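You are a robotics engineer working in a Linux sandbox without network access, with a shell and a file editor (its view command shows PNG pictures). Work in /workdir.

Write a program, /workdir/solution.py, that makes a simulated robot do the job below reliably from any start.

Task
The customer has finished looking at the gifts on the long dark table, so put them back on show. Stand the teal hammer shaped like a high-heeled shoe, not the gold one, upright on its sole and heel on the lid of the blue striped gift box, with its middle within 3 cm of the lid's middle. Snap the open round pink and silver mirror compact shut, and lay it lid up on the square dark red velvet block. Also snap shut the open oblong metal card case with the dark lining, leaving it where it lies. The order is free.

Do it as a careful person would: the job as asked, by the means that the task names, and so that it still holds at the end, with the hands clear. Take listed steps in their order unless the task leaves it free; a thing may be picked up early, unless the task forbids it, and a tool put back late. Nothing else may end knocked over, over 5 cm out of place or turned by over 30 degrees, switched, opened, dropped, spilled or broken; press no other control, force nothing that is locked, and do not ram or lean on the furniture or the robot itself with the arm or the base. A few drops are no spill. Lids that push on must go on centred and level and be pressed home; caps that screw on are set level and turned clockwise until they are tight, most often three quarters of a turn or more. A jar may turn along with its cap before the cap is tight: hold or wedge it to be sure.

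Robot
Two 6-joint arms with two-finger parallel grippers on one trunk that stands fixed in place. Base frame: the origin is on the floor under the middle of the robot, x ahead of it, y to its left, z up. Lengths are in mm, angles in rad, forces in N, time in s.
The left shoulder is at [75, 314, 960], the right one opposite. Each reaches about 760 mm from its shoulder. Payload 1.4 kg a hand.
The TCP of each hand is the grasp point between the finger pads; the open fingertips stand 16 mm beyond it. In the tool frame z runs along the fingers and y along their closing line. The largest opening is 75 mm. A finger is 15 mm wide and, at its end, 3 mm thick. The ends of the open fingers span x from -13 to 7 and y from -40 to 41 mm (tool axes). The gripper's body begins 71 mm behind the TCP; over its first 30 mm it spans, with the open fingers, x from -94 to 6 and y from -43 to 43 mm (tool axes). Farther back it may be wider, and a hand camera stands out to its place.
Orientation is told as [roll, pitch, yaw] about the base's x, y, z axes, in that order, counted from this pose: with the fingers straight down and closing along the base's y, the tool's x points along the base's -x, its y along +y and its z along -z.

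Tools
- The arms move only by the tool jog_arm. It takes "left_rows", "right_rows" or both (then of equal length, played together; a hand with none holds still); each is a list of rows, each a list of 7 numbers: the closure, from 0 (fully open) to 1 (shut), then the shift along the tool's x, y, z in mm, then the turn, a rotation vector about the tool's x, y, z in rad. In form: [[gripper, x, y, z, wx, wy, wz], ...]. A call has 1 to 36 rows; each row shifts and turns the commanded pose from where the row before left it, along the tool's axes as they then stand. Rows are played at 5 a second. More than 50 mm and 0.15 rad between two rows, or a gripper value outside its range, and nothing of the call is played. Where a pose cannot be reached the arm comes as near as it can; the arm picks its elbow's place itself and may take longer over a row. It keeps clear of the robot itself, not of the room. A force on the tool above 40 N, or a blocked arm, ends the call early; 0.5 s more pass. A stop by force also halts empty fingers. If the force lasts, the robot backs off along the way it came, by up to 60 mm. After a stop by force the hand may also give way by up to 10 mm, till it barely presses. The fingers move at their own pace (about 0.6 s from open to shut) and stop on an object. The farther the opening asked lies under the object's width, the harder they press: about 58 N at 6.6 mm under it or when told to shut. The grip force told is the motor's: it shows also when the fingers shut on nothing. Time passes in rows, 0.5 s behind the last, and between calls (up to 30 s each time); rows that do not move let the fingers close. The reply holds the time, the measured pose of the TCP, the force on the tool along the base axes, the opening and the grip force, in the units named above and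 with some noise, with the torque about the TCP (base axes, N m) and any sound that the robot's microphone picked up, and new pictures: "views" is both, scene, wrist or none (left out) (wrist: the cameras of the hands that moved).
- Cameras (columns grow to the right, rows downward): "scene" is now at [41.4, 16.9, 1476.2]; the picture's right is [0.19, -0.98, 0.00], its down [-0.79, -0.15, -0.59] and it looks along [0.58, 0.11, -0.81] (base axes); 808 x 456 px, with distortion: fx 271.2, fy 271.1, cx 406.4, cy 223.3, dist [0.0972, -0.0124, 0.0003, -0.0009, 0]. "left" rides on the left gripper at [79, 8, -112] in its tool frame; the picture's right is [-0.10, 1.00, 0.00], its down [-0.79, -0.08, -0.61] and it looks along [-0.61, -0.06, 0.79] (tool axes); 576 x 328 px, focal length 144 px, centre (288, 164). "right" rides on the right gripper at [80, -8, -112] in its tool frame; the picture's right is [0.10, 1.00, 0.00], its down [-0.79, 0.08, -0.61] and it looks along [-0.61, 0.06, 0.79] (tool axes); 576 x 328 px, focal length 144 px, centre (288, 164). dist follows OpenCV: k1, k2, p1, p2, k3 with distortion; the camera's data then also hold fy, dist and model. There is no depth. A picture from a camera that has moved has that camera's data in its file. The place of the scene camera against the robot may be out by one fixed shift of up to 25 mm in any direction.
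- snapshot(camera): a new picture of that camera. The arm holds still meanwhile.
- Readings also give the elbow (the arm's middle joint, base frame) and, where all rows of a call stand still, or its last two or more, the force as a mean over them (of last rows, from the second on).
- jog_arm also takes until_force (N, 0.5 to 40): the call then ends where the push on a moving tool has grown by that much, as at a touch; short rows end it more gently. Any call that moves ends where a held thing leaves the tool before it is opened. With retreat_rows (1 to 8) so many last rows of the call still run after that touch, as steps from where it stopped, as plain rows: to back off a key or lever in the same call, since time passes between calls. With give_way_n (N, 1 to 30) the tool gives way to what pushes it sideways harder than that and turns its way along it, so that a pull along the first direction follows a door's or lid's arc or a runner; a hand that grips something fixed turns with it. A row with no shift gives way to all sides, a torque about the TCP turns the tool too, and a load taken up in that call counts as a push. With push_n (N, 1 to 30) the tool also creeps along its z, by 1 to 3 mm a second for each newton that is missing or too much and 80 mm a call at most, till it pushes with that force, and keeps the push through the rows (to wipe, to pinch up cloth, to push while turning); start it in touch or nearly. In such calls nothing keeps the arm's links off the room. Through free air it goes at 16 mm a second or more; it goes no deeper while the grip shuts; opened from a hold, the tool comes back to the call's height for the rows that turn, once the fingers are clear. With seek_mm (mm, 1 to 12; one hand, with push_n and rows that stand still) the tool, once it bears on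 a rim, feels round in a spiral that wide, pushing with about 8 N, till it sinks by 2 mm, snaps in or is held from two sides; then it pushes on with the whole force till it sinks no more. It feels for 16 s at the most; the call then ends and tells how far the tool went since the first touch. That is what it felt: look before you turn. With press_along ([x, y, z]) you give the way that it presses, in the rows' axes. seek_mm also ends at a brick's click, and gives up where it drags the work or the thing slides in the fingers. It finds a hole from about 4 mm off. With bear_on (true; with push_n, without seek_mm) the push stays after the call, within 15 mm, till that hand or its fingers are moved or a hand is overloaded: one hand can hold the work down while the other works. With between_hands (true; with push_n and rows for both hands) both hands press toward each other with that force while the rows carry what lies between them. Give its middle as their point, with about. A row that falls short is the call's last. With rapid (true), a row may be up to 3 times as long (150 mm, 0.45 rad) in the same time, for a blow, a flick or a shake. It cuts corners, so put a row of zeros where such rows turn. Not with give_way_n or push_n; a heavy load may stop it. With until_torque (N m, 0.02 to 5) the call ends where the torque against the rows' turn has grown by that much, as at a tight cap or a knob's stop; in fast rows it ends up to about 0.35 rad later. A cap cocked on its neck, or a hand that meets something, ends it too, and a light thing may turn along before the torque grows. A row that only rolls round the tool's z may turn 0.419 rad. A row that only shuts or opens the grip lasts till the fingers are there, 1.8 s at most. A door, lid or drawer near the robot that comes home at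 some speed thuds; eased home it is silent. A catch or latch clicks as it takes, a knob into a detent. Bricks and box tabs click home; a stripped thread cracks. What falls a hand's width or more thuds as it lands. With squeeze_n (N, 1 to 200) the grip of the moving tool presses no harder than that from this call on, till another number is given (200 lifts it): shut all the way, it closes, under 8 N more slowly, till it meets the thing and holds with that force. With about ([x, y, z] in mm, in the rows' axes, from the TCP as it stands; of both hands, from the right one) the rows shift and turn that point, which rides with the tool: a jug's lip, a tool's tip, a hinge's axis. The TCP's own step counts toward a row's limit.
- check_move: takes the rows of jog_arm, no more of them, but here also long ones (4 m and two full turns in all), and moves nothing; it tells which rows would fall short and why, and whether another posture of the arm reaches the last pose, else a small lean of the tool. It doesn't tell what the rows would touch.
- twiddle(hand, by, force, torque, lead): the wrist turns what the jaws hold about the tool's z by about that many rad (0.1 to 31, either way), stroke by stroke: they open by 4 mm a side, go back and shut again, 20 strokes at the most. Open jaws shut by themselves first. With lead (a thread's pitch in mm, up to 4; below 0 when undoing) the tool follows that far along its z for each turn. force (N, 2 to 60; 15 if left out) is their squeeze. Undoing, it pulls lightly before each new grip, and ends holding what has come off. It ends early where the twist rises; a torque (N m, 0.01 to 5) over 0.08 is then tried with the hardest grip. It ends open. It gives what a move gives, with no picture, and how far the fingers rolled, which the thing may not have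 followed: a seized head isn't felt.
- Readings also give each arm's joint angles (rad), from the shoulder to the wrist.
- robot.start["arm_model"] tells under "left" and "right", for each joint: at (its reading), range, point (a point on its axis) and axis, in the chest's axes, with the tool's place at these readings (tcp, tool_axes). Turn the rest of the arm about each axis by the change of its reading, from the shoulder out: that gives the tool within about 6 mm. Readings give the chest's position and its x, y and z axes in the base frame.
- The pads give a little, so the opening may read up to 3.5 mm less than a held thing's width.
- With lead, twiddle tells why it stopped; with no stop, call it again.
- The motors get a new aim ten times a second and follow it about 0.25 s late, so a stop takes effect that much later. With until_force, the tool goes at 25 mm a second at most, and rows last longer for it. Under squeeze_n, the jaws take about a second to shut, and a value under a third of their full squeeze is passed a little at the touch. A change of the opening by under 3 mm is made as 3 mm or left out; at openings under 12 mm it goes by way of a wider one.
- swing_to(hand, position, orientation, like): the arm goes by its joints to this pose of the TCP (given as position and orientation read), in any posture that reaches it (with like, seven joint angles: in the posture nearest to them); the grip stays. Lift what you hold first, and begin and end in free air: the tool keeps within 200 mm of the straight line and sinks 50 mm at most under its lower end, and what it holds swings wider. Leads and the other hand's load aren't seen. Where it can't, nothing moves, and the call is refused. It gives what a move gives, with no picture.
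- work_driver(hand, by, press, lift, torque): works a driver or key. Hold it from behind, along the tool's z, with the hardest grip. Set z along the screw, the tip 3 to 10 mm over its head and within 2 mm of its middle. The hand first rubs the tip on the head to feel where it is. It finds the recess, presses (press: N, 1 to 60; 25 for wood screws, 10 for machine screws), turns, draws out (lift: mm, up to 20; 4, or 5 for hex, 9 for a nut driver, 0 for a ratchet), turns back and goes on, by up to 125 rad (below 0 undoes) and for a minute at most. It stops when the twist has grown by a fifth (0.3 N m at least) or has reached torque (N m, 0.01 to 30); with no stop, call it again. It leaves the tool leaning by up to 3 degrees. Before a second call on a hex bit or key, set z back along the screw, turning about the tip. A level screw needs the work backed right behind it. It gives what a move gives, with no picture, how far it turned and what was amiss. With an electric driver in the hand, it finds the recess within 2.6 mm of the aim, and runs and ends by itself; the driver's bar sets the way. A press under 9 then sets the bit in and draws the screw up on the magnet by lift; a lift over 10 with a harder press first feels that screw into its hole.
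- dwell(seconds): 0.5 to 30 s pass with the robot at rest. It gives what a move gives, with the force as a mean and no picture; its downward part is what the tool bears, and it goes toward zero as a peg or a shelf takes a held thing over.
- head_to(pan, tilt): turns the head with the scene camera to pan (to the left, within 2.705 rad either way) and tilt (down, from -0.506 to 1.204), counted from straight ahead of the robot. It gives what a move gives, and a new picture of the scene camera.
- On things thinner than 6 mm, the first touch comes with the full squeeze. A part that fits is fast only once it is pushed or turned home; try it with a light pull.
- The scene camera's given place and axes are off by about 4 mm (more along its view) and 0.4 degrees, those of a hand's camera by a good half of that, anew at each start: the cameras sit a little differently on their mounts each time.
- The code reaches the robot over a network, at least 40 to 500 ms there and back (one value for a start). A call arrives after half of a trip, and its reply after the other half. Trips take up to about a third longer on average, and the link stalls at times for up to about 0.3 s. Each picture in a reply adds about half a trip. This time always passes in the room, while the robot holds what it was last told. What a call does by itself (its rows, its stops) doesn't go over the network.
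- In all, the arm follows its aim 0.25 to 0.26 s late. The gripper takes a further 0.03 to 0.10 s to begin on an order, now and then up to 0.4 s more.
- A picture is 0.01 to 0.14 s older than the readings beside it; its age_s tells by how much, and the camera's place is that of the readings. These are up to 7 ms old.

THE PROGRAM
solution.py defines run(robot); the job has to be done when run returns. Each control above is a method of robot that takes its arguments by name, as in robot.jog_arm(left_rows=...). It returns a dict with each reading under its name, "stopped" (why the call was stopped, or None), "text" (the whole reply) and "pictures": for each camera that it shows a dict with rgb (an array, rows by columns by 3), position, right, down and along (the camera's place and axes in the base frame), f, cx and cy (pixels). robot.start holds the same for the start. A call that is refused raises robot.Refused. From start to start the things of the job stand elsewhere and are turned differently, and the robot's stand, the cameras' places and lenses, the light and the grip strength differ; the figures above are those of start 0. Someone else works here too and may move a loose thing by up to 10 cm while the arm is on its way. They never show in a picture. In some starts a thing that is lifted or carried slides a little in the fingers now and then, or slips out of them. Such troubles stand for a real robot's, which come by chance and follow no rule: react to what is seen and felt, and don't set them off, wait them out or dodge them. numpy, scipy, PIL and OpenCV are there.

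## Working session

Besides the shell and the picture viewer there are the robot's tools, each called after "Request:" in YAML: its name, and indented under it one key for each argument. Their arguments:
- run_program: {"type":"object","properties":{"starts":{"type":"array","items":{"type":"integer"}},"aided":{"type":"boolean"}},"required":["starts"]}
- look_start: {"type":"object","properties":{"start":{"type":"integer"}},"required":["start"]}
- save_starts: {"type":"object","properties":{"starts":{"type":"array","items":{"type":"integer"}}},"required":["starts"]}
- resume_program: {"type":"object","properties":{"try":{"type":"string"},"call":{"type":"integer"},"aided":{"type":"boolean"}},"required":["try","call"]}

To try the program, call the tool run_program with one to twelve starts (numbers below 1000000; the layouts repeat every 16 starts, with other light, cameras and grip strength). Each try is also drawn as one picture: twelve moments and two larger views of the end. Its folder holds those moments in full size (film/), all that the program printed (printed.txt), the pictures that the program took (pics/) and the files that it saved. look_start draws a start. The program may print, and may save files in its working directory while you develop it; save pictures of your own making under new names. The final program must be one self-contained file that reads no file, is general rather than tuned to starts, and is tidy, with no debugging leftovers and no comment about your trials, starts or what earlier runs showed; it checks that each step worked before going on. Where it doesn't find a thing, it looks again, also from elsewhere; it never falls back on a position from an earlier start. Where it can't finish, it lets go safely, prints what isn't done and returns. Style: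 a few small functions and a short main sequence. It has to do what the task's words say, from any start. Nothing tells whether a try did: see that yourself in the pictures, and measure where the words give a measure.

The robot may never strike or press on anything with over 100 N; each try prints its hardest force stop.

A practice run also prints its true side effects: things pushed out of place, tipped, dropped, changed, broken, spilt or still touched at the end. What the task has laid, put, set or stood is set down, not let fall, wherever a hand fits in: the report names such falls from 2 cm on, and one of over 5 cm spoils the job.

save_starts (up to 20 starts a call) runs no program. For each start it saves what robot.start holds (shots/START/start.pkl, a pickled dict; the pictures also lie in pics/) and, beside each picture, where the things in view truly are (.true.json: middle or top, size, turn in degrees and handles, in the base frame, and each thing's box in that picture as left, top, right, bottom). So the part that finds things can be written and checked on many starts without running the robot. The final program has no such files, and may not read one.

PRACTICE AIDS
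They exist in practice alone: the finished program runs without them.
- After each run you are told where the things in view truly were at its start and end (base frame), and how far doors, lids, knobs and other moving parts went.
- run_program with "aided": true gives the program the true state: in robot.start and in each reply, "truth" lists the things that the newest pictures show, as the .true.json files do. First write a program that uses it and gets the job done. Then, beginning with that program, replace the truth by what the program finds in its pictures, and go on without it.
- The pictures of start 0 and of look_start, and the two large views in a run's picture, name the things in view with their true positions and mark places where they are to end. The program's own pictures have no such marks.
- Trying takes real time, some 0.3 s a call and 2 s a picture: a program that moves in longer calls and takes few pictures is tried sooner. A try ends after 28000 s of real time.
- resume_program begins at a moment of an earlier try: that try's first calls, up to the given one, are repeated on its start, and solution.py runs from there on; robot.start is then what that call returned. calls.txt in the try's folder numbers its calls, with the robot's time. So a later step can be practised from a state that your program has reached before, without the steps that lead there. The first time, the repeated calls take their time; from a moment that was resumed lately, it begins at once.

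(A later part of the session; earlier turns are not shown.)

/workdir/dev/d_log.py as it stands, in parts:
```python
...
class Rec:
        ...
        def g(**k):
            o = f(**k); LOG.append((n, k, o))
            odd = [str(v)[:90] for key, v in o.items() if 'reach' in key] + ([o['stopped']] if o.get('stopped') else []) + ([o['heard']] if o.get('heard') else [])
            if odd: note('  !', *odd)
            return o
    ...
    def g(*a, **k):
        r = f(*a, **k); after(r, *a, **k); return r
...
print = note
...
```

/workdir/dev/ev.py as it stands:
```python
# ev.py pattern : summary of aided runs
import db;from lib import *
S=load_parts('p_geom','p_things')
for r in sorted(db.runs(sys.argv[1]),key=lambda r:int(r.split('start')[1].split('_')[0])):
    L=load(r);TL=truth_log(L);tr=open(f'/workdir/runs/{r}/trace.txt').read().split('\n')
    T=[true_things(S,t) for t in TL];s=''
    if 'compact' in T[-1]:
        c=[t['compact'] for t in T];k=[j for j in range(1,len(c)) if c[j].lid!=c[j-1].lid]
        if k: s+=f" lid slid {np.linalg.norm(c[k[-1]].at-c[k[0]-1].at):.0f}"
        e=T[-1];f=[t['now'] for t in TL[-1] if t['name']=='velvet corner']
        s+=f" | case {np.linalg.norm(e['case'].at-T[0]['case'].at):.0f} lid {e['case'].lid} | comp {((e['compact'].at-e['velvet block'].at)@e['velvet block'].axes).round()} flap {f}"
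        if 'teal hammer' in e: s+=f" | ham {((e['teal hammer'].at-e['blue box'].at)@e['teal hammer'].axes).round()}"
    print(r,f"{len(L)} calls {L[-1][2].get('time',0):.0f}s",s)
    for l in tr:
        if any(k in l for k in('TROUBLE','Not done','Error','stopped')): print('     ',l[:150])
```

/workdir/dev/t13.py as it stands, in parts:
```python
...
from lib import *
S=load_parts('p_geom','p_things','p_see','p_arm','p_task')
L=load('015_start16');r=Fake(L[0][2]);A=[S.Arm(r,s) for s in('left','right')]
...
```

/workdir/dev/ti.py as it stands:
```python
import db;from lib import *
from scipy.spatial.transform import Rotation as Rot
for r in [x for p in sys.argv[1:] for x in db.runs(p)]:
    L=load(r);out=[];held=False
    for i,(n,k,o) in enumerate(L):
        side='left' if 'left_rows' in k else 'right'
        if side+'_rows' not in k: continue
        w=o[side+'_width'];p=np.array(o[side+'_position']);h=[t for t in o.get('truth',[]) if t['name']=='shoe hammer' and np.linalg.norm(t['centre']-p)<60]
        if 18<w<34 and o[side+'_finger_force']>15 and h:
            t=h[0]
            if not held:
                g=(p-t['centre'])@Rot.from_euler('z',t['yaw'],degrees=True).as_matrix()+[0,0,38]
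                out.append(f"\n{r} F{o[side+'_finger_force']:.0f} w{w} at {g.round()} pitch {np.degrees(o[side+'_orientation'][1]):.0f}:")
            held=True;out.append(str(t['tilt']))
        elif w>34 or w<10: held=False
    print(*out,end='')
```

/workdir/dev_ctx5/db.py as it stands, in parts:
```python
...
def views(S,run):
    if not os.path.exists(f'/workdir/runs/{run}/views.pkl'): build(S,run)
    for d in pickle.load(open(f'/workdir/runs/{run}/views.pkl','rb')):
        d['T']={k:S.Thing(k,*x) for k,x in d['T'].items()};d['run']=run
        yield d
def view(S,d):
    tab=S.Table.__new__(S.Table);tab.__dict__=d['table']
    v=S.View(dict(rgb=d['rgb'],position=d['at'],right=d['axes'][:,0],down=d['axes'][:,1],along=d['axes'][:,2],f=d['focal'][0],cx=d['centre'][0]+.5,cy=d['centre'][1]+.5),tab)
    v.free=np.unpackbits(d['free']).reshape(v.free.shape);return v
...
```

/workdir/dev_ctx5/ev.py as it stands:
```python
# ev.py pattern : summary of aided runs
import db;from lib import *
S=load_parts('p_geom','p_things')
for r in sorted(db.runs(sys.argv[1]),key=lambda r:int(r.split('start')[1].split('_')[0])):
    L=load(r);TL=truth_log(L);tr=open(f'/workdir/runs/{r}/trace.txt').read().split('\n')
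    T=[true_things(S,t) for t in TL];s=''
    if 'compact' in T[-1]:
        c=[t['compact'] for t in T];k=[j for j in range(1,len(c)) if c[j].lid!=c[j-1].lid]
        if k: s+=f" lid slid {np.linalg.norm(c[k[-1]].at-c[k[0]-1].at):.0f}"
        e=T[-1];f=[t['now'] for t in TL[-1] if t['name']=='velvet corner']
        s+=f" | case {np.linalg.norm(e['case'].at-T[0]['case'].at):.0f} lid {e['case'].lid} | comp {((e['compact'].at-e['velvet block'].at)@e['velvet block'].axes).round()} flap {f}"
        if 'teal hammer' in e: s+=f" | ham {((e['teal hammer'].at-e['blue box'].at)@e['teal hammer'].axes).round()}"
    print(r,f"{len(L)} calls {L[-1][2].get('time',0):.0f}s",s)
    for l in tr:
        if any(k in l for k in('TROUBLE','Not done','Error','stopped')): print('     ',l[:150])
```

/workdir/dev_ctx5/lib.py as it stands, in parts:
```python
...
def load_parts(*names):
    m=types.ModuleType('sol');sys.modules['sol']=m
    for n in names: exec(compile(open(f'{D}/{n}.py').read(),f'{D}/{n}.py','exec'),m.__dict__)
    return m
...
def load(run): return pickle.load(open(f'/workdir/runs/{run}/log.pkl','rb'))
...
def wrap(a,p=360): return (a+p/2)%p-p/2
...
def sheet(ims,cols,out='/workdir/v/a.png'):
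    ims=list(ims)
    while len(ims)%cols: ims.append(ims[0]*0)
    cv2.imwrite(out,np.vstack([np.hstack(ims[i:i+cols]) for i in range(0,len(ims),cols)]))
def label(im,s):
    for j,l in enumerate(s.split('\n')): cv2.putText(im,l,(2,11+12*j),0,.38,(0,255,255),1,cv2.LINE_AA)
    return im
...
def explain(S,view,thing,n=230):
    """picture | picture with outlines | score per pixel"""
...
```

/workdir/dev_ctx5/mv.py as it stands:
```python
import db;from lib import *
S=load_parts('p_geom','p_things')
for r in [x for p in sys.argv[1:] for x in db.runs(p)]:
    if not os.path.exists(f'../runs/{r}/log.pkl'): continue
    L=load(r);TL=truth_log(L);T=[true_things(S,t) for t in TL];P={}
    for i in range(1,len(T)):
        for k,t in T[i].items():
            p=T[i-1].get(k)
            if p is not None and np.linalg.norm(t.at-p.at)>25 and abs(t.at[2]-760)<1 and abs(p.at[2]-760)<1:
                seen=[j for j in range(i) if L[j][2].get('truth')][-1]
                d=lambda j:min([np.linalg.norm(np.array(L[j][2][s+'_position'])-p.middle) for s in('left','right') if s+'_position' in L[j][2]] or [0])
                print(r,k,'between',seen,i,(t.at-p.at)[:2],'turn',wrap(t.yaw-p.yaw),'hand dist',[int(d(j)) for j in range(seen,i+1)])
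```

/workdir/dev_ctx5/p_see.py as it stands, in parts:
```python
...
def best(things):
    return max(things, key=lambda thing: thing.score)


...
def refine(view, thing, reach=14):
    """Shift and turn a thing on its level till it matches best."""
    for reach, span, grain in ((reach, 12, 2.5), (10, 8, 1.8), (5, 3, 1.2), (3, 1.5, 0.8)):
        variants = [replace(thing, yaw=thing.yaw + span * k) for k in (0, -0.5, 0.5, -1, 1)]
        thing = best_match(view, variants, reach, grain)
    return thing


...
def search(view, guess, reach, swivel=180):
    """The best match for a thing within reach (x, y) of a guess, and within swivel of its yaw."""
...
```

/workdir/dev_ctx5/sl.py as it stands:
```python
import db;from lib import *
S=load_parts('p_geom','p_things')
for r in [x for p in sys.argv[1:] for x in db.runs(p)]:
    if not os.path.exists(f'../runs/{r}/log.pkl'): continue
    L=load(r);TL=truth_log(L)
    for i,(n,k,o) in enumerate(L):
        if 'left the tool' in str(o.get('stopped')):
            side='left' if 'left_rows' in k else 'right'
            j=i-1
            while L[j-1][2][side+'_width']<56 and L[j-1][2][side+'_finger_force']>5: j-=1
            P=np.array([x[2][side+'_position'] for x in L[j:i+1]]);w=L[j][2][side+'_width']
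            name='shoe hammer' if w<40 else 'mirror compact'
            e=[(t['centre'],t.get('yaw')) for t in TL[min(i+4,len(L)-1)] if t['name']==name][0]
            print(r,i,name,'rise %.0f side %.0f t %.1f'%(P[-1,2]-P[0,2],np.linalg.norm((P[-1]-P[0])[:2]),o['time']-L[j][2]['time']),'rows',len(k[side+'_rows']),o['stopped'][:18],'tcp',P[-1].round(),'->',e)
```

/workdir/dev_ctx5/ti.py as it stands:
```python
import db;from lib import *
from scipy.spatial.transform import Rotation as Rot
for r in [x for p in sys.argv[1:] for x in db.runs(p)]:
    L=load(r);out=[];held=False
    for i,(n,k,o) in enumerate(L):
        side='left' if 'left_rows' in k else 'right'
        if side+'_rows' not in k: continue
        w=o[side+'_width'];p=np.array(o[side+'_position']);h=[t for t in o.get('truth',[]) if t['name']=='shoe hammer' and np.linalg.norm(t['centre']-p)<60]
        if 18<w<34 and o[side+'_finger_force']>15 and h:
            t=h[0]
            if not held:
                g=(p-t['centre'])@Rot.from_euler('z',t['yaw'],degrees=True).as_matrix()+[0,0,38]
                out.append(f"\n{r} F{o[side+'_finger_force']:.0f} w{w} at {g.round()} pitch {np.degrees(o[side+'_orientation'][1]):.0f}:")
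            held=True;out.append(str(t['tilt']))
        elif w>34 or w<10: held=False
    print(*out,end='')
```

Request:
run_program:
  starts: [33,34,36,38,40,41,42,44,46,47,51,61]
  aided: true

```text
start 33: the program ran to its end; ended at 373 s after 175 calls; force stops 0; side effects: none; picture: runs/016_start33/film.png
truly, at the start (base frame, mm): shoe hammer middle [414.0, 474.0, 798.0], turned 0.0 degrees; stock box lid middle [540.0, 183.0, 823.0], turned -90.0 degrees; pink mirror compact lid middle [438.0, -18.0, 793.0], turned to 100.1 degrees (shut 0.0, open 115.0); mirror compact middle [429.0, -52.0, 763.0], turned -14.0 degrees; velvet plinth middle [541.0, -115.0, 775.0], turned -160.0 degrees; teal card case lid middle [380.0, 226.0, 803.0], turned to 100.0 degrees (shut 0.0, open 115.0); shoe hammer middle [505.0, 553.0, 798.0], turned 0.0 degrees; card case middle [380.0, 183.0, 765.0], turned -90.0 degrees; velvet corner middle [523.0, -155.0, 791.0], turned to 14.0 degrees (shut 0.0, open 26.0); order pad middle [420.0, 726.0, 766.0], turned -86.0 degrees; stock box middle [540.0, 183.0, 794.0], turned -90.0 degrees
truly, at the end (base frame, mm): shoe hammer middle [546.0, 175.0, 871.0], turned -66.0 degrees; stock box lid middle [540.0, 183.0, 823.0], turned -90.0 degrees; pink mirror compact lid middle [545.0, -110.0, 800.0], turned to -0.0 degrees (shut 0.0, open 115.0); mirror compact middle [545.0, -109.0, 793.0], turned -23.0 degrees; velvet plinth middle [541.0, -115.0, 775.0], turned -160.0 degrees; teal card case lid middle [380.0, 182.0, 773.0], turned to -0.0 degrees (shut 0.0, open 115.0); order pad middle [420.0, 726.0, 766.0], turned -86.0 degrees; shoe hammer middle [505.0, 553.0, 798.0], turned 0.0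 degrees; stock box lid middle [500.0, -526.0, 815.0], turned -89.0 degrees; stock box middle [500.0, -526.0, 790.0], turned -89.0 degrees
truly, parts that move: pink mirror compact lid turns from 0 (shut) to 115 (open) degrees: 100.1 at the start, -0 to 100.1 on the way, -0 at the end; teal card case lid turns from 0 (shut) to 115 (open) degrees: 100 at the start, -0 to 100 on the way, -0 at the end; velvet corner turns from 0 (shut) to 26 (open) degrees: 14 at the start, 13.9 to 14 on the way, 13.9 at the end; brass tack slides from 0 (shut) to 9 (open) mm: 0 at the start, 0 to 0 on the way, 0 at the end

start 34: the program ran to its end; ended at 596 s after 257 calls; force stops 0; side effects: none; picture: runs/016_start34/film.png
truly, at the start (base frame, mm): shoe hammer middle [572.0, 263.0, 798.0], turned 0.0 degrees; stock box lid middle [612.0, 80.0, 823.0], turned -90.0 degrees; pink mirror compact lid middle [396.0, -294.0, 793.0], turned to 100.1 degrees (shut 0.0, open 115.0); mirror compact middle [426.0, -276.0, 763.0], turned 120.0 degrees; velvet plinth middle [593.0, -186.0, 775.0], turned 154.0 degrees; teal card case lid middle [452.0, 123.0, 803.0], turned to 100.0 degrees (shut 0.0, open 115.0); velvet corner middle [552.0, -200.0, 791.0], turned to 14.0 degrees (shut 0.0, open 26.0); shoe hammer middle [577.0, 450.0, 798.0], turned 0.0 degrees; order pad middle [420.0, 726.0, 766.0], turned -86.0 degrees; stock box lid middle [500.0, -526.0, 815.0], turned -89.0 degrees; card case middle [452.0, 80.0, 765.0], turned -90.0 degrees; stock box middle [500.0, -526.0, 790.0], turned -89.0 degrees
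truly, at the end (base frame, mm): shoe hammer middle [623.0, 69.0, 871.0], turned -56.0 degrees; stock box lid middle [612.0, 80.0, 823.0], turned -90.0 degrees; pink mirror compact lid middle [605.0, -182.0, 800.0], turned to -0.0 degrees (shut 0.0, open 115.0); mirror compact middle [605.0, -182.0, 793.0], turned 147.0 degrees; velvet plinth middle [593.0, -186.0, 775.0], turned 154.0 degrees; teal card case lid middle [453.0, 79.0, 773.0], turned to -0.0 degrees (shut 0.0, open 115.0); order pad middle [420.0, 726.0, 766.0], turned -86.0 degrees; stock box lid middle [500.0, -526.0, 815.0], turned -89.0 degrees; stock box middle [500.0, -526.0, 790.0], turned -89.0 degrees
truly, parts that move: pink mirror compact lid turns from 0 (shut) to 115 (open) degrees: 100.1 at the start, -0 to 100.1 on the way, -0 at the end; teal card case lid turns from 0 (shut) to 115 (open) degrees: 100 at the start, -0 to 100 on the way, -0 at the end; velvet corner turns from 0 (shut) to 26 (open) degrees: 14 at the start, 13.9 to 14 on the way, 13.9 at the end; brass tack slides from 0 (shut) to 9 (open) mm: 0 at the start, 0 to 0 on the way, 0 at the end

start 36: the program ran to its end; ended at 400 s after 202 calls; force stops 0; side effects: none; picture: runs/016_start36/film.png
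truly, at the start (base frame, mm): shoe hammer middle [688.0, 261.0, 798.0], turned 0.0 degrees; stock box lid middle [660.0, 80.0, 823.0], turned -90.0 degrees; pink mirror compact lid middle [431.0, -142.0, 793.0], turned to 100.1 degrees (shut 0.0, open 115.0); mirror compact middle [421.0, -109.0, 763.0], turned -163.0 degrees; velvet plinth middle [639.0, -123.0, 775.0], turned 58.0 degrees; teal card case lid middle [500.0, 123.0, 803.0], turned to 100.0 degrees (shut 0.0, open 115.0); shoe hammer middle [625.0, 450.0, 798.0], turned 0.0 degrees; card case middle [500.0, 80.0, 765.0], turned -90.0 degrees; velvet corner middle [629.0, -81.0, 791.0], turned to 14.0 degrees (shut 0.0, open 26.0); order pad middle [470.0, 726.0, 766.0], turned -86.0 degrees
truly, at the end (base frame, mm): shoe hammer middle [666.0, 73.0, 871.0], turned -56.0 degrees; stock box lid middle [660.0, 80.0, 823.0], turned -90.0 degrees; pink mirror compact lid middle [649.0, -129.0, 800.0], turned to -0.0 degrees (shut 0.0, open 115.0); mirror compact middle [649.0, -129.0, 793.0], turned -168.0 degrees; velvet plinth middle [638.0, -123.0, 775.0], turned 58.0 degrees; teal card case lid middle [500.0, 78.0, 773.0], turned to -0.0 degrees (shut 0.0, open 115.0); order pad middle [470.0, 726.0, 766.0], turned -86.0 degrees; stock box lid middle [550.0, -526.0, 815.0], turned -89.0 degrees
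truly, parts that move: pink mirror compact lid turns from 0 (shut) to 115 (open) degrees: 100.1 at the start, -0 to 100.1 on the way, -0 at the end; teal card case lid turns from 0 (shut) to 115 (open) degrees: 100 at the start, -0 to 100 on the way, -0 at the end; velvet corner turns from 0 (shut) to 26 (open) degrees: 14 at the start, 13.9 to 14 on the way, 13.9 at the end

start 38: the program ran to its end; ended at 374 s after 165 calls; force stops 0; side effects: none; picture: runs/016_start38/film.png
truly, at the start (base frame, mm): shoe hammer middle [457.0, 230.0, 798.0], turned 0.0 degrees; stock box lid middle [627.0, 80.0, 823.0], turned -90.0 degrees; pink mirror compact lid middle [552.0, -77.0, 793.0], turned to 100.1 degrees (shut 0.0, open 115.0); mirror compact middle [527.0, -101.0, 763.0], turned -46.0 degrees; velvet plinth middle [648.0, -266.0, 775.0], turned -18.0 degrees; teal card case lid middle [467.0, 123.0, 803.0], turned to 100.0 degrees (shut 0.0, open 115.0); shoe hammer middle [592.0, 450.0, 798.0], turned 0.0 degrees; card case middle [467.0, 80.0, 765.0], turned -90.0 degrees; order pad middle [470.0, 726.0, 766.0], turned -86.0 degrees; stock box middle [627.0, 80.0, 794.0], turned -90.0 degrees; velvet corner middle [687.0, -247.0, 791.0], turned to 14.0 degrees (shut 0.0, open 26.0)
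truly, at the end (base frame, mm): shoe hammer middle [636.0, 74.0, 871.0], turned -55.0 degrees; stock box lid middle [627.0, 80.0, 823.0], turned -90.0 degrees; pink mirror compact lid middle [639.0, -270.0, 800.0], turned to -0.0 degrees (shut 0.0, open 115.0); mirror compact middle [640.0, -270.0, 793.0], turned -66.0 degrees; velvet plinth middle [648.0, -266.0, 775.0], turned -18.0 degrees; teal card case lid middle [467.0, 80.0, 773.0], turned to -0.0 degrees (shut 0.0, open 115.0); order pad middle [470.0, 726.0, 766.0], turned -86.0 degrees; stock box lid middle [550.0, -526.0, 815.0], turned -89.0 degrees
truly, parts that move: pink mirror compact lid turns from 0 (shut) to 115 (open) degrees: 100.1 at the start, -0 to 100.1 on the way, -0 at the end; teal card case lid turns from 0 (shut) to 115 (open) degrees: 100 at the start, -0 to 100 on the way, -0 at the end; velvet corner turns from 0 (shut) to 26 (open) degrees: 14 at the start, 13.9 to 14 on the way, 13.9 at the end; brass tack slides from 0 (shut) to 9 (open) mm: 0 at the start, 0 to 0 on the way, 0 at the end

start 40: the program ran to its end; ended at 481 s after 227 calls; force stops 0; side effects: none; picture: runs/016_start40/film.png
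truly, at the start (base frame, mm): shoe hammer middle [435.0, 381.0, 798.0], turned 0.0 degrees; stock box lid middle [540.0, 220.0, 823.0], turned -90.0 degrees; pink mirror compact lid middle [443.0, -171.0, 793.0], turned to 100.1 degrees (shut 0.0, open 115.0); mirror compact middle [436.0, -137.0, 763.0], turned -168.0 degrees; velvet plinth middle [409.0, 28.0, 775.0], turned -63.0 degrees; teal card case lid middle [380.0, 263.0, 803.0], turned to 100.0 degrees (shut 0.0, open 115.0); velvet corner middle [450.0, 14.0, 791.0], turned to 14.0 degrees (shut 0.0, open 26.0); shoe hammer middle [505.0, 590.0, 798.0], turned 0.0 degrees; card case middle [380.0, 220.0, 765.0], turned -90.0 degrees; order pad middle [420.0, 776.0, 766.0], turned -86.0 degrees; stock box middle [540.0, 220.0, 794.0], turned -90.0 degrees
truly, at the end (base frame, mm): shoe hammer middle [544.0, 217.0, 871.0], turned -61.0 degrees; stock box lid middle [541.0, 220.0, 823.0], turned -90.0 degrees; pink mirror compact lid middle [402.0, 33.0, 800.0], turned to -0.0 degrees (shut 0.0, open 115.0); mirror compact middle [402.0, 32.0, 793.0], turned 119.0 degrees; velvet plinth middle [408.0, 29.0, 775.0], turned -63.0 degrees; teal card case lid middle [380.0, 220.0, 773.0], turned to -0.0 degrees (shut 0.0, open 115.0); shoe hammer middle [505.0, 590.0, 798.0], turned 0.0 degrees; order pad middle [420.0, 776.0, 766.0], turned -86.0 degrees; stock box lid middle [500.0, -476.0, 815.0], turned -89.0 degrees; stock box middle [500.0, -476.0, 790.0], turned -89.0 degrees
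truly, parts that move: pink mirror compact lid turns from 0 (shut) to 115 (open) degrees: 100.1 at the start, -0 to 100.1 on the way, -0 at the end; teal card case lid turns from 0 (shut) to 115 (open) degrees: 100 at the start, -0 to 100 on the way, -0 at the end; velvet corner turns from 0 (shut) to 26 (open) degrees: 14 at the start, 13.9 to 14 on the way, 13.9 at the end; brass tack slides from 0 (shut) to 9 (open) mm: 0 at the start, 0 to 0 on the way, 0 at the end

start 41: the program ran to its end; ended at 319 s after 167 calls; force stops 0; side effects: none; picture: runs/016_start41/film.png
truly, at the start (base frame, mm): shoe hammer middle [497.0, 245.0, 798.0], turned 0.0 degrees; stock box lid middle [590.0, 47.0, 823.0], turned -90.0 degrees; pink mirror compact lid middle [433.0, -102.0, 793.0], turned to 100.1 degrees (shut 0.0, open 115.0); mirror compact middle [419.0, -134.0, 763.0], turned -24.0 degrees; velvet plinth middle [569.0, -179.0, 775.0], turned 51.0 degrees; teal card case lid middle [430.0, 90.0, 803.0], turned to 100.0 degrees (shut 0.0, open 115.0); shoe hammer middle [555.0, 417.0, 798.0], turned 0.0 degrees; card case middle [430.0, 47.0, 765.0], turned -90.0 degrees; velvet corner middle [565.0, -136.0, 791.0], turned to 14.0 degrees (shut 0.0, open 26.0); stock box middle [590.0, 47.0, 794.0], turned -90.0 degrees; order pad middle [470.0, 776.0, 766.0], turned -86.0 degrees; stock box lid middle [550.0, -476.0, 815.0], turned -89.0 degrees
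truly, at the end (base frame, mm): shoe hammer middle [600.0, 35.0, 871.0], turned -56.0 degrees; stock box lid middle [590.0, 47.0, 823.0], turned -90.0 degrees; pink mirror compact lid middle [568.0, -189.0, 800.0], turned to -0.0 degrees (shut 0.0, open 115.0); mirror compact middle [568.0, -188.0, 793.0], turned -4.0 degrees; velvet plinth middle [568.0, -178.0, 775.0], turned 51.0 degrees; teal card case lid middle [430.0, 46.0, 773.0], turned to -0.0 degrees (shut 0.0, open 115.0)
truly, parts that move: pink mirror compact lid turns from 0 (shut) to 115 (open) degrees: 100.1 at the start, -0 to 100.1 on the way, -0 at the end; teal card case lid turns from 0 (shut) to 115 (open) degrees: 100 at the start, -0 to 100 on the way, -0 at the end; velvet corner turns from 0 (shut) to 26 (open) degrees: 14 at the start, 13.9 to 14 on the way, 13.9 at the end

start 42: the program ran to its end; ended at 323 s after 169 calls; force stops 0; side effects: none; picture: runs/016_start42/film.png
truly, at the start (base frame, mm): shoe hammer middle [568.0, 239.0, 798.0], turned 0.0 degrees; stock box lid middle [590.0, 17.0, 823.0], turned -90.0 degrees; pink mirror compact lid middle [462.0, -101.0, 793.0], turned to 100.1 degrees (shut 0.0, open 115.0); mirror compact middle [495.0, -114.0, 763.0], turned 68.0 degrees; velvet plinth middle [590.0, -288.0, 775.0], turned 70.0 degrees; teal card case lid middle [430.0, 60.0, 803.0], turned to 100.0 degrees (shut 0.0, open 115.0); shoe hammer middle [555.0, 387.0, 798.0], turned 0.0 degrees; card case middle [430.0, 17.0, 765.0], turned -90.0 degrees; velvet corner middle [572.0, -249.0, 791.0], turned to 14.0 degrees (shut 0.0, open 26.0); stock box middle [590.0, 17.0, 794.0], turned -90.0 degrees; stock box lid middle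 [550.0, -476.0, 815.0], turned -89.0 degrees
truly, at the end (base frame, mm): shoe hammer middle [597.0, 16.0, 871.0], turned -60.0 degrees; stock box lid middle [591.0, 16.0, 823.0], turned -90.0 degrees; pink mirror compact lid middle [586.0, -298.0, 800.0], turned to -0.0 degrees (shut 0.0, open 115.0); mirror compact middle [586.0, -298.0, 793.0], turned 28.0 degrees; velvet plinth middle [590.0, -288.0, 775.0], turned 70.0 degrees; teal card case lid middle [430.0, 16.0, 773.0], turned to -0.0 degrees (shut 0.0, open 115.0); order pad middle [470.0, 776.0, 766.0], turned -86.0 degrees
truly, parts that move: pink mirror compact lid turns from 0 (shut) to 115 (open) degrees: 100.1 at the start, -0 to 100.1 on the way, -0 at the end; teal card case lid turns from 0 (shut) to 115 (open) degrees: 100 at the start, -0 to 100 on the way, -0 at the end; velvet corner turns from 0 (shut) to 26 (open) degrees: 14 at the start, 14 to 14 on the way, 14 at the end; brass tack slides from 0 (shut) to 9 (open) mm: 0 at the start, 0 to 0 on the way, 0 at the end

start 44: the program ran to its end; ended at 371 s after 169 calls; force stops 0; side effects: none; picture: runs/016_start44/film.png
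truly, at the start (base frame, mm): shoe hammer middle [522.0, 268.0, 798.0], turned 0.0 degrees; stock box lid middle [590.0, 89.0, 823.0], turned -90.0 degrees; pink mirror compact lid middle [380.0, -253.0, 793.0], turned to 100.1 degrees (shut 0.0, open 115.0); mirror compact middle [415.0, -247.0, 763.0], turned 99.0 degrees; velvet plinth middle [461.0, -116.0, 775.0], turned 11.0 degrees; teal card case lid middle [430.0, 132.0, 803.0], turned to 100.0 degrees (shut 0.0, open 115.0); velvet corner middle [486.0, -80.0, 791.0], turned to 14.0 degrees (shut 0.0, open 26.0); shoe hammer middle [555.0, 459.0, 798.0], turned 0.0 degrees; card case middle [430.0, 89.0, 765.0], turned -90.0 degrees; stock box middle [590.0, 89.0, 794.0], turned -90.0 degrees
truly, at the end (base frame, mm): shoe hammer middle [602.0, 80.0, 871.0], turned -56.0 degrees; stock box lid middle [590.0, 89.0, 823.0], turned -90.0 degrees; pink mirror compact lid middle [460.0, -121.0, 800.0], turned to -0.0 degrees (shut 0.0, open 115.0); mirror compact middle [459.0, -121.0, 793.0], turned 115.0 degrees; velvet plinth middle [461.0, -116.0, 775.0], turned 11.0 degrees; teal card case lid middle [429.0, 89.0, 773.0], turned to -0.0 degrees (shut 0.0, open 115.0); order pad middle [470.0, 776.0, 766.0], turned -86.0 degrees; shoe hammer middle [555.0, 459.0, 798.0], turned 0.0 degrees
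truly, parts that move: pink mirror compact lid turns from 0 (shut) to 115 (open) degrees: 100.1 at the start, -0 to 100.1 on the way, -0 at the end; teal card case lid turns from 0 (shut) to 115 (open) degrees: 100 at the start, -0 to 100 on the way, -0 at the end; velvet corner turns from 0 (shut) to 26 (open) degrees: 14 at the start, 14 to 14 on the way, 14 at the end; brass tack slides from 0 (shut) to 9 (open) mm: 0 at the start, 0 to 0 on the way, 0 at the end

start 46: the program ran to its end; ended at 365 s after 175 calls; force stops 0; side effects: none; picture: runs/016_start46/film.png
truly, at the start (base frame, mm): shoe hammer middle [618.0, 253.0, 798.0], turned 0.0 degrees; stock box lid middle [590.0, 91.0, 823.0], turned -90.0 degrees; pink mirror compact lid middle [465.0, -46.0, 793.0], turned to 100.1 degrees (shut 0.0, open 115.0); mirror compact middle [463.0, -11.0, 763.0], turned -177.0 degrees; velvet plinth middle [586.0, -113.0, 775.0], turned -167.0 degrees; teal card case lid middle [430.0, 134.0, 803.0], turned to 100.0 degrees (shut 0.0, open 115.0); card case middle [430.0, 91.0, 765.0], turned -90.0 degrees; shoe hammer middle [555.0, 461.0, 798.0], turned 0.0 degrees; velvet corner middle [563.0, -150.0, 791.0], turned to 14.0 degrees (shut 0.0, open 26.0); stock box middle [590.0, 91.0, 794.0], turned -90.0 degrees; order pad middle [470.0, 776.0, 766.0], turned -86.0 degrees
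truly, at the end (base frame, mm): shoe hammer middle [595.0, 81.0, 871.0], turned -55.0 degrees; stock box lid middle [591.0, 90.0, 823.0], turned -90.0 degrees; pink mirror compact lid middle [595.0, -106.0, 800.0], turned to -0.0 degrees (shut 0.0, open 115.0); mirror compact middle [595.0, -107.0, 793.0], turned 153.0 degrees; velvet plinth middle [586.0, -113.0, 775.0], turned -167.0 degrees; teal card case lid middle [430.0, 91.0, 773.0], turned to -0.0 degrees (shut 0.0, open 115.0); order pad middle [470.0, 776.0, 766.0], turned -86.0 degrees
truly, parts that move: pink mirror compact lid turns from 0 (shut) to 115 (open) degrees: 100.1 at the start, -0 to 100.1 on the way, -0 at the end; teal card case lid turns from 0 (shut) to 115 (open) degrees: 100 at the start, -0 to 100 on the way, -0 at the end; velvet corner turns from 0 (shut) to 26 (open) degrees: 14 at the start, 13.9 to 14 on the way, 13.9 at the end; brass tack slides from 0 (shut) to 9 (open) mm: 0 at the start, 0 to 0 on the way, 0 at the end

start 47: the program ran to its end; ended at 389 s after 168 calls; force stops 0; side effects: velvet corner was changed; picture: runs/016_start47/film.png
truly, at the start (base frame, mm): shoe hammer middle [454.0, 485.0, 798.0], turned 0.0 degrees; stock box lid middle [540.0, 201.0, 823.0], turned -90.0 degrees; pink mirror compact lid middle [441.0, 35.0, 793.0], turned to 100.1 degrees (shut 0.0, open 115.0); mirror compact middle [465.0, 10.0, 763.0], turned 44.0 degrees; velvet plinth middle [627.0, 36.0, 775.0], turned 40.0 degrees; teal card case lid middle [380.0, 244.0, 803.0], turned to 100.0 degrees (shut 0.0, open 115.0); shoe hammer middle [505.0, 571.0, 798.0], turned 0.0 degrees; card case middle [380.0, 201.0, 765.0], turned -90.0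 degrees; order pad middle [420.0, 776.0, 766.0], turned -86.0 degrees; stock box middle [540.0, 201.0, 794.0], turned -90.0 degrees; velvet corner middle [631.0, 79.0, 791.0], turned to 14.0 degrees (shut 0.0, open 26.0)
truly, at the end (base frame, mm): shoe hammer middle [548.0, 193.0, 871.0], turned -61.0 degrees; stock box lid middle [541.0, 201.0, 823.0], turned -90.0 degrees; pink mirror compact lid middle [626.0, 31.0, 800.0], turned to -0.0 degrees (shut 0.0, open 115.0); mirror compact middle [626.0, 31.0, 793.0], turned 69.0 degrees; velvet plinth middle [627.0, 36.0, 775.0], turned 40.0 degrees; teal card case lid middle [380.0, 201.0, 773.0], turned to -0.0 degrees (shut 0.0, open 115.0); shoe hammer middle [505.0, 571.0, 798.0], turned 0.0 degrees; order pad middle [420.0, 776.0, 766.0], turned -86.0 degrees; stock box lid middle [500.0, -476.0, 815.0], turned -89.0 degrees; stock box middle [500.0, -476.0, 790.0], turned -89.0 degrees
truly, parts that move: pink mirror compact lid turns from 0 (shut) to 115 (open) degrees: 100.1 at the start, -0 to 100.1 on the way, -0 at the end; teal card case lid turns from 0 (shut) to 115 (open) degrees: 100 at the start, -0 to 100 on the way, -0 at the end; velvet corner turns from 0 (shut) to 26 (open) degrees: 14 at the start, 0.6 to 14 on the way, 0.6 at the end; brass tack slides from 0 (shut) to 9 (open) mm: 0 at the start, 0 to 0 on the way, 0 at the end

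start 51: the program ran to its end; ended at 341 s after 170 calls; force stops 0; side effects: none; picture: runs/016_start51/film.png
truly, at the start (base frame, mm): shoe hammer middle [686.0, 121.0, 798.0], turned 0.0 degrees; stock box lid middle [640.0, -66.0, 823.0], turned -90.0 degrees; pink mirror compact lid middle [546.0, -388.0, 793.0], turned to 100.1 degrees (shut 0.0, open 115.0); mirror compact middle [513.0, -378.0, 763.0], turned -107.0 degrees; velvet plinth middle [714.0, -361.0, 775.0], turned 146.0 degrees; teal card case lid middle [480.0, -23.0, 803.0], turned to 100.0 degrees (shut 0.0, open 115.0); shoe hammer middle [605.0, 304.0, 798.0], turned 0.0 degrees; card case middle [480.0, -66.0, 765.0], turned -90.0 degrees; stock box lid middle [600.0, -526.0, 815.0], turned -89.0 degrees; velvet corner middle [671.0, -369.0, 791.0], turned to 14.0 degrees (shut 0.0, open 26.0)
truly, at the end (base frame, mm): shoe hammer middle [650.0, -72.0, 871.0], turned -56.0 degrees; stock box lid middle [640.0, -66.0, 823.0], turned -90.0 degrees; pink mirror compact lid middle [717.0, -362.0, 800.0], turned to -0.0 degrees (shut 0.0, open 115.0); velvet plinth middle [714.0, -361.0, 775.0], turned 146.0 degrees; teal card case lid middle [482.0, -68.0, 773.0], turned to -0.0 degrees (shut 0.0, open 115.0)
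truly, parts that move: pink mirror compact lid turns from 0 (shut) to 115 (open) degrees: 100.1 at the start, -0 to 100.1 on the way, -0 at the end; teal card case lid turns from 0 (shut) to 115 (open) degrees: 100 at the start, -0 to 100 on the way, -0 at the end; velvet corner turns from 0 (shut) to 26 (open) degrees: 14 at the start, 14 to 14 on the way, 14 at the end; brass tack slides from 0 (shut) to 9 (open) mm: 0 at the start, 0 to 0 on the way, 0 at the end

start 61: the program ran to its end; ended at 389 s after 203 calls; force stops 0; side effects: none; picture: runs/016_start61/film.png
truly, at the start (base frame, mm): shoe hammer middle [573.0, 205.0, 798.0], turned 0.0 degrees; stock box lid middle [723.0, 80.0, 823.0], turned -90.0 degrees; pink mirror compact lid middle [629.0, -27.0, 793.0], turned to 100.1 degrees (shut 0.0, open 115.0); mirror compact middle [594.0, -30.0, 763.0], turned -85.0 degrees; velvet plinth middle [698.0, -154.0, 775.0], turned 101.0 degrees; teal card case lid middle [563.0, 123.0, 803.0], turned to 100.0 degrees (shut 0.0, open 115.0); card case middle [563.0, 80.0, 765.0], turned -90.0 degrees; order pad middle [520.0, 726.0, 766.0], turned -86.0 degrees; shoe hammer middle [688.0, 450.0, 798.0], turned 0.0 degrees
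truly, at the end (base frame, mm): shoe hammer middle [724.0, 75.0, 871.0], turned -45.0 degrees; stock box lid middle [723.0, 80.0, 823.0], turned -90.0 degrees; pink mirror compact lid middle [699.0, -165.0, 800.0], turned to -0.0 degrees (shut 0.0, open 115.0); velvet plinth middle [698.0, -154.0, 775.0], turned 101.0 degrees; teal card case lid middle [566.0, 78.0, 773.0], turned to -0.0 degrees (shut 0.0, open 115.0)
truly, parts that move: pink mirror compact lid turns from 0 (shut) to 115 (open) degrees: 100.1 at the start, -0 to 100.5 on the way, -0 at the end; teal card case lid turns from 0 (shut) to 115 (open) degrees: 100 at the start, -0 to 100 on the way, -0 at the end; velvet corner turns from 0 (shut) to 26 (open) degrees: 14 at the start, 13.9 to 14 on the way, 13.9 at the end; brass tack slides from 0 (shut) to 9 (open) mm: 0 at the start, 0 to 0 on the way, 0 at the end
```

```bash
cd /workdir/dev && python3 ev.py '016*' | cut -c1-150; python3 ti.py '016*' | cut -c1-120; echo; python3 sl.py '016*'; python3 mv.py '016*'
```

```text
016_start33 176 calls 373s  lid slid 10 | case 1 lid 0 | comp [-6. -4. 30.] flap [13.9] | ham [10.  2. 73.]
016_start34 258 calls 596s  lid slid 17 | case 1 lid 0 | comp [-9. -9. 30.] flap [13.9] | ham [15.  3. 73.]
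      81 TROUBLE the compact can't be made out
      100 TROUBLE the compact can't be made out
016_start36 203 calls 400s  lid slid 2 | case 1 lid 0 | comp [  1. -13.  30.] flap [13.9] | ham [ 9.  1. 73.]
      97   ! stopped in row 2 (right hand): the held thing left the tool; the commanded pose is now the measured one
      97 TROUBLE it slipped out of the fingers
016_start38 166 calls 374s  lid slid 3 | case 0 lid 0 | comp [-6. -6. 30.] flap [13.9] | ham [10.  4. 73.]
016_start40 228 calls 480s  lid slid 8 | case 0 lid 0 | comp [-5. -4. 30.] flap [13.9] | ham [ 4.  1. 73.]
016_start41 168 calls 319s  lid slid 11 | case 1 lid 0 | comp [-8. -6. 30.] flap [13.9] | ham [16.  2. 73.]
016_start42 170 calls 323s  lid slid 2 | case 0 lid 0 | comp [-11.   0.  30.] flap [14.0] | ham [ 3.  5. 73.]
016_start44 170 calls 371s  lid slid 1 | case 1 lid 0 | comp [-3. -5. 30.] flap [14.0] | ham [14.  5. 73.]
016_start46 176 calls 364s  lid slid 3 | case 0 lid 0 | comp [-10.  -4.  30.] flap [13.9] | ham [10. -2. 73.]
016_start47 169 calls 389s  lid slid 6 | case 0 lid 0 | comp [-4. -3. 30.] flap [0.6] | ham [10.  2. 73.]
016_start51 171 calls 341s  lid slid 1 | case 2 lid 0 | comp [-3. -1. 30.] flap [14.0] | ham [11.  5. 73.]
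016_start61 204 calls 389s  lid slid 2 | case 4 lid 0 | comp [-11.   0.  30.] flap [13.9] | ham [ 4. -3. 73.]
      46 TROUBLE the compact isn't where it was
      54 TROUBLE the compact isn't where it was
      62 TROUBLE the compact isn't where it was

016_start33 F56 w29.2 at [-50.  -5.  47.] pitch -33: 1 3 1 1 1 7 5 4 4 4 4 4 4 3 3 2 2
016_start34 F57 w29.6 at [-46.  -1.  45.] pitch -44: 0 2 3 2 1 1 1 2 1 1 1 1 1 1 1 1 1 1
016_start36 F56 w28.5 at [-43.  -2.  63.] pitch -56: 1 1 3 2 1 1 2 1 3 1 1 1 1 1 2 1 1 1 1 1
016_start38 F58 w29.0 at [-43.  -0.  57.] pitch -48: 0 3 1 1 1 0 1 1 0 0 0 1 1 0 0 0 1 1
016_start40 F51 w28.7 at [-45.   1.  54.] pitch -37: 0 5 3 2 1 2 3 4 3 2 2 2 2 2 2 1 1 1 1 1
016_start41 F54 w29.2 at [-46.   1.  46.] pitch -39: 0 3 1 1 1 1 2 1 1 1 0 0 1 1 1 1 1
016_start42 F60 w28.3 at [-39.  -3.  64.] pitch -46: 2 2 2 2 2 2 3 5 5 6 6 5 5 4 4 4 4 3 2 2
016_start44 F60 w29.1 at [-47.  -1.  55.] pitch -36: 0 3 1 1 0 2 0 1 2 1 0 0 0 1 1 1 1 1 1
016_start46 F53 w28.9 at [-44.  -3.  48.] pitch -34: 3 3 2 2 2 3 3 5 4 3 3 3 3 3 3 3 3 3 3 3
016_start47 F58 w29.2 at [-43.  -2.  52.] pitch -41: 1 3 3 2 1 1 2 1 1 1 1 1 1 0 0 0 0 0
016_start51 F56 w28.9 at [-42.  -1.  56.] pitch -60: 0 1 3 3 2 1 1 2 1 1 0 0 0 0 1 1 2 2
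016_start61 F56 w28.3 at [-42.  -3.  64.] pitch -63: 1 4 3 2 1 2 1 1 1 3 4 4 4 4 4 4 4 3 3 3 3 3 2 2 2

016_start36 97 mirror compact rise 75 side 110 t 10.6 rows 2 stopped in row 2 ( tcp [518. -58. 863.] -> ([523.0, -64.0, 763.0], -157.0)
016_start34 compact between 49 50 [13. 61.] turn 56.0 hand dist [70, 58]
016_start40 compact between 52 53 [76. 18.] turn -92.0 hand dist [65, 54]
```

```bash
cd /workdir/dev && awk '$1>=65 && $1<=120' ../runs/016_start47/trace.txt | cut -c1-120; python3 - <<'E'
from lib import *
L=load('016_start47');prev=None
for i in range(60,125):
    o=L[i][2];c=[t.get('now') for t in o.get('truth',[]) if 'velvet corner' in t['name']]
    if c!=prev and c: print(i,np.round(o['right_position']),np.round(o['right_orientation'],2),o['right_width'],c,[t['centre'] for t in o['truth'] if t['name']=='mirror compact'])
    prev=c or prev
E
echo; awk '$1>=40 && $1<=135' ../runs/016_start34/trace.txt | cut -c1-110; echo; awk '$1>=40 && $1<=75' ../runs/016_start61/trace.txt | cut -c1-110; echo;  awk '$1>=45 && $1<=130' ../runs/016_start40/trace.txt | cut -c1-110
```

```text
65 touch 3.9 [1.2 1.5 4.9] w 0.0
74 spot compact compact (476 8 760) yaw -51 lid 0 fit 0.88 shown 1.00 rise 1.9
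77 spot block velvet block (632 40 760) yaw 39 lid 0 fit 0.76 shown 1.00 rise 1.9
82 spot compact compact (476 8 760) yaw -54 lid 0 fit 0.87 shown 1.00 rise 1.9
82 plan [470.  12. 772.] h-35 t45 [623.  34. 802.] h-10 t45
86 check compact [ 0.9  1.7 -0.8]
89 check compact [-0.1  0.4 -1.1]
97 touch 3.2 [ 4.1 -2.5  3.8] w 72.0
99 picked 52.2
102 plan [474.  10. 794.] h-35 t45
108 spot block velvet block (634 41 760) yaw 40 lid 0 fit 0.73 shown 1.00 rise 4.2
115 touch 5.6 [ 3.6 -1.2  6.4] w 52.2
60 [464.  11. 793.] [-0.   -0.3   0.64] 0.0 [14.0] [[470.0, 7.0, 763.0]]
116 [ 149. -599. 1021.] [-0.   -0.22 -1.28] 74.9 [13.9] [[626.0, 31.0, 793.0]]
117 [ 149. -599. 1021.] [-0.   -0.22 -1.28] 74.9 [1.6] [[626.0, 31.0, 793.0]]
118 [ 149. -599. 1021.] [-0.   -0.22 -1.28] 74.9 [0.6] [[626.0, 31.0, 793.0]]

42 spot compact compact (427 -276 760) yaw 34 lid 100 fit 0.88 shown 1.00 rise 0.0
42 plan [ 374. -310.  825.] h4 t-0
45 check compact [0. 0. 0.]
49 check compact [-0.4  1.1 -0. ]
66 touch -12.8 [  0.8  -0.  -12.5] w 0.0
71 spot compact compact (655 -183 790) yaw -101 lid 50 fit 0.50 shown 0.68 rise 0.0
74 spot compact compact (685 -248 790) yaw 143 lid 50 fit 0.41 shown 1.00 rise 0.0
77 spot compact compact (673 -232 790) yaw -4 lid 100 fit 0.16 shown 1.00 rise 0.0
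81 spot compact compact (539 -159 760) yaw 69 lid 100 fit 0.01 shown 0.01 rise 0.0
81 TROUBLE the compact can't be made out
87 survey blue box (615 85 760) yaw -90 lid 0 fit 0.57 shown 0.67
87 survey teal hammer (566 271 760) yaw 0 lid 0 fit 0.60 shown 1.00
87 survey gold hammer (572 454 760) yaw -1 lid 0 fit 0.50 shown 1.00
87 survey velvet block (593 -186 760) yaw -25 lid 0 fit 0.67 shown 1.00
87 survey case (460 85 760) yaw 90 lid 0 fit 0.75 shown 1.00
87 survey compact (439 -194 760) yaw 22 lid 100 fit 0.72 shown 1.00
91 spot compact compact (664 -174 790) yaw 68 lid 100 fit 0.49 shown 0.73 rise 0.0
94 spot compact compact (553 -305 760) yaw 14 lid 100 fit 0.00 shown 0.00 rise 0.0
97 spot compact compact (671 -185 790) yaw -6 lid 100 fit 0.19 shown 1.00 rise 0.0
100 spot compact compact (515 -168 760) yaw -88 lid 50 fit 0.05 shown 0.10 rise 0.0
100 TROUBLE the compact can't be made out
105 survey blue box (615 85 760) yaw -90 lid 0 fit 0.57 shown 0.67
105 survey teal hammer (566 271 760) yaw 0 lid 0 fit 0.60 shown 1.00
105 survey gold hammer (572 454 760) yaw -1 lid 0 fit 0.50 shown 1.00
105 survey velvet block (589 -186 760) yaw -23 lid 0 fit 0.71 shown 0.80
105 survey case (460 85 760) yaw 90 lid 0 fit 0.75 shown 1.00
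105 survey compact (439 -194 760) yaw 22 lid 100 fit 0.72 shown 1.00
109 spot compact compact (445 -219 760) yaw -24 lid 100 fit 0.57 shown 1.00 rise 0.0
109 plan [ 387. -194.  825.] h-3 t-0
112 check compact [-2.5  3.1 -2.2]
116 check compact [-4.5 -2.4 -3.8]
131 touch -6.5 [ 0.5 -0.  -6.1] w 0.0

43 spot compact compact (588 -21 760) yaw 79 lid 100 fit 0.72 shown 1.00 rise 0.0
43 plan [567. -87. 820.] h28 t40
46 TROUBLE the compact isn't where it was
51 spot compact compact (587 -21 760) yaw 70 lid 100 fit 0.71 shown 1.00 rise 0.0
51 plan [556. -84. 820.] h28 t40
54 TROUBLE the compact isn't where it was
59 spot compact compact (587 -21 760) yaw 70 lid 100 fit 0.69 shown 1.00 rise 0.0
59 plan [558. -86. 820.] h43 t40
62 TROUBLE the compact isn't where it was
67 spot compact compact (593 -25 760) yaw 174 lid 100 fit 0.49 shown 1.00 rise 0.0
67 plan [641. -35. 819.] h12 t48
71 check compact [ 3.7 -2.3  2.3]

48 check compact [ 0.5 -2.  -0.9]
52 check compact [ 0.7 -1.8 -1. ]
67 touch 1.6 [3.  0.5 3.1] w 0.0
72 spot compact compact (515 -109 760) yaw -134 lid 0 fit 0.39 shown 1.00 rise 0.0
75 spot compact compact (509 -110 760) yaw -58 lid 0 fit 0.58 shown 1.00 rise 0.0
75 plan [ 505. -115.  808.] h23 t16
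78 check compact [2.  1.2 1.5]
82 check compact [-0.7  4.   1.1]
91 touch -3.1 [ 1.  -0.1 -2.4] w 0.0
98 spot compact compact (504 -111 760) yaw 14 lid 100 fit 0.67 shown 1.00 rise 0.0
98 plan [ 441. -127.  825.] h23 t8
101 check compact [1.3 0.7 1.3]
106 check compact [ 5.8 -4.9  4.3]
116   ! click
120 touch 1.7 [0.9 0.3 2.5] w 0.0
125 spot compact compact (506 -112 760) yaw 23 lid 0 fit 0.89 shown 1.00 rise 0.0
128 spot block velvet block (406 35 760) yaw -64 lid 0 fit 0.80 shown 1.00 rise -3.6
```

```bash
cd /workdir/dev && cat > x5.py <<'E'
# x5.py run:idx ... true-started match (left) vs free search (right) for the compact
import db;from lib import *
S=load_parts('p_geom','p_things','p_see','p_arm')
ims=[]
for a in sys.argv[1:]:
    r,i=a.split(':');d=[d for d in db.views(S,r) if d['i']==int(i)][0];v=db.view(S,d);t=d['T']['compact']
    f=S.refine(v,t,25);g=S.best(S.search(v,S.replace(t,lid=l),30) for l in(0,50,100))
    ims.append(label(explain(S,v,f,200),f'{r} {i} sc {f.score:.0f} fit {f.fit:.2f} {(f.at-t.at).round()} {wrap(f.yaw-t.yaw):.0f}'))
    ims.append(label(explain(S,v,g,200)[:,:400].copy(),f'lid {g.lid} sc {g.score:.0f} fit {g.fit:.2f} {(g.at-t.at).round()} {wrap(g.yaw-t.yaw):.0f}'))
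sheet([np.hstack(ims[i:i+2]) for i in range(0,len(ims),2)],2)
E
python3 x5.py 016_start34:71 016_start34:91 016_start34:109 016_start61:43 016_start61:67 016_start61:46 016_start40:72 016_start40:75
```

```text
(no output)
```

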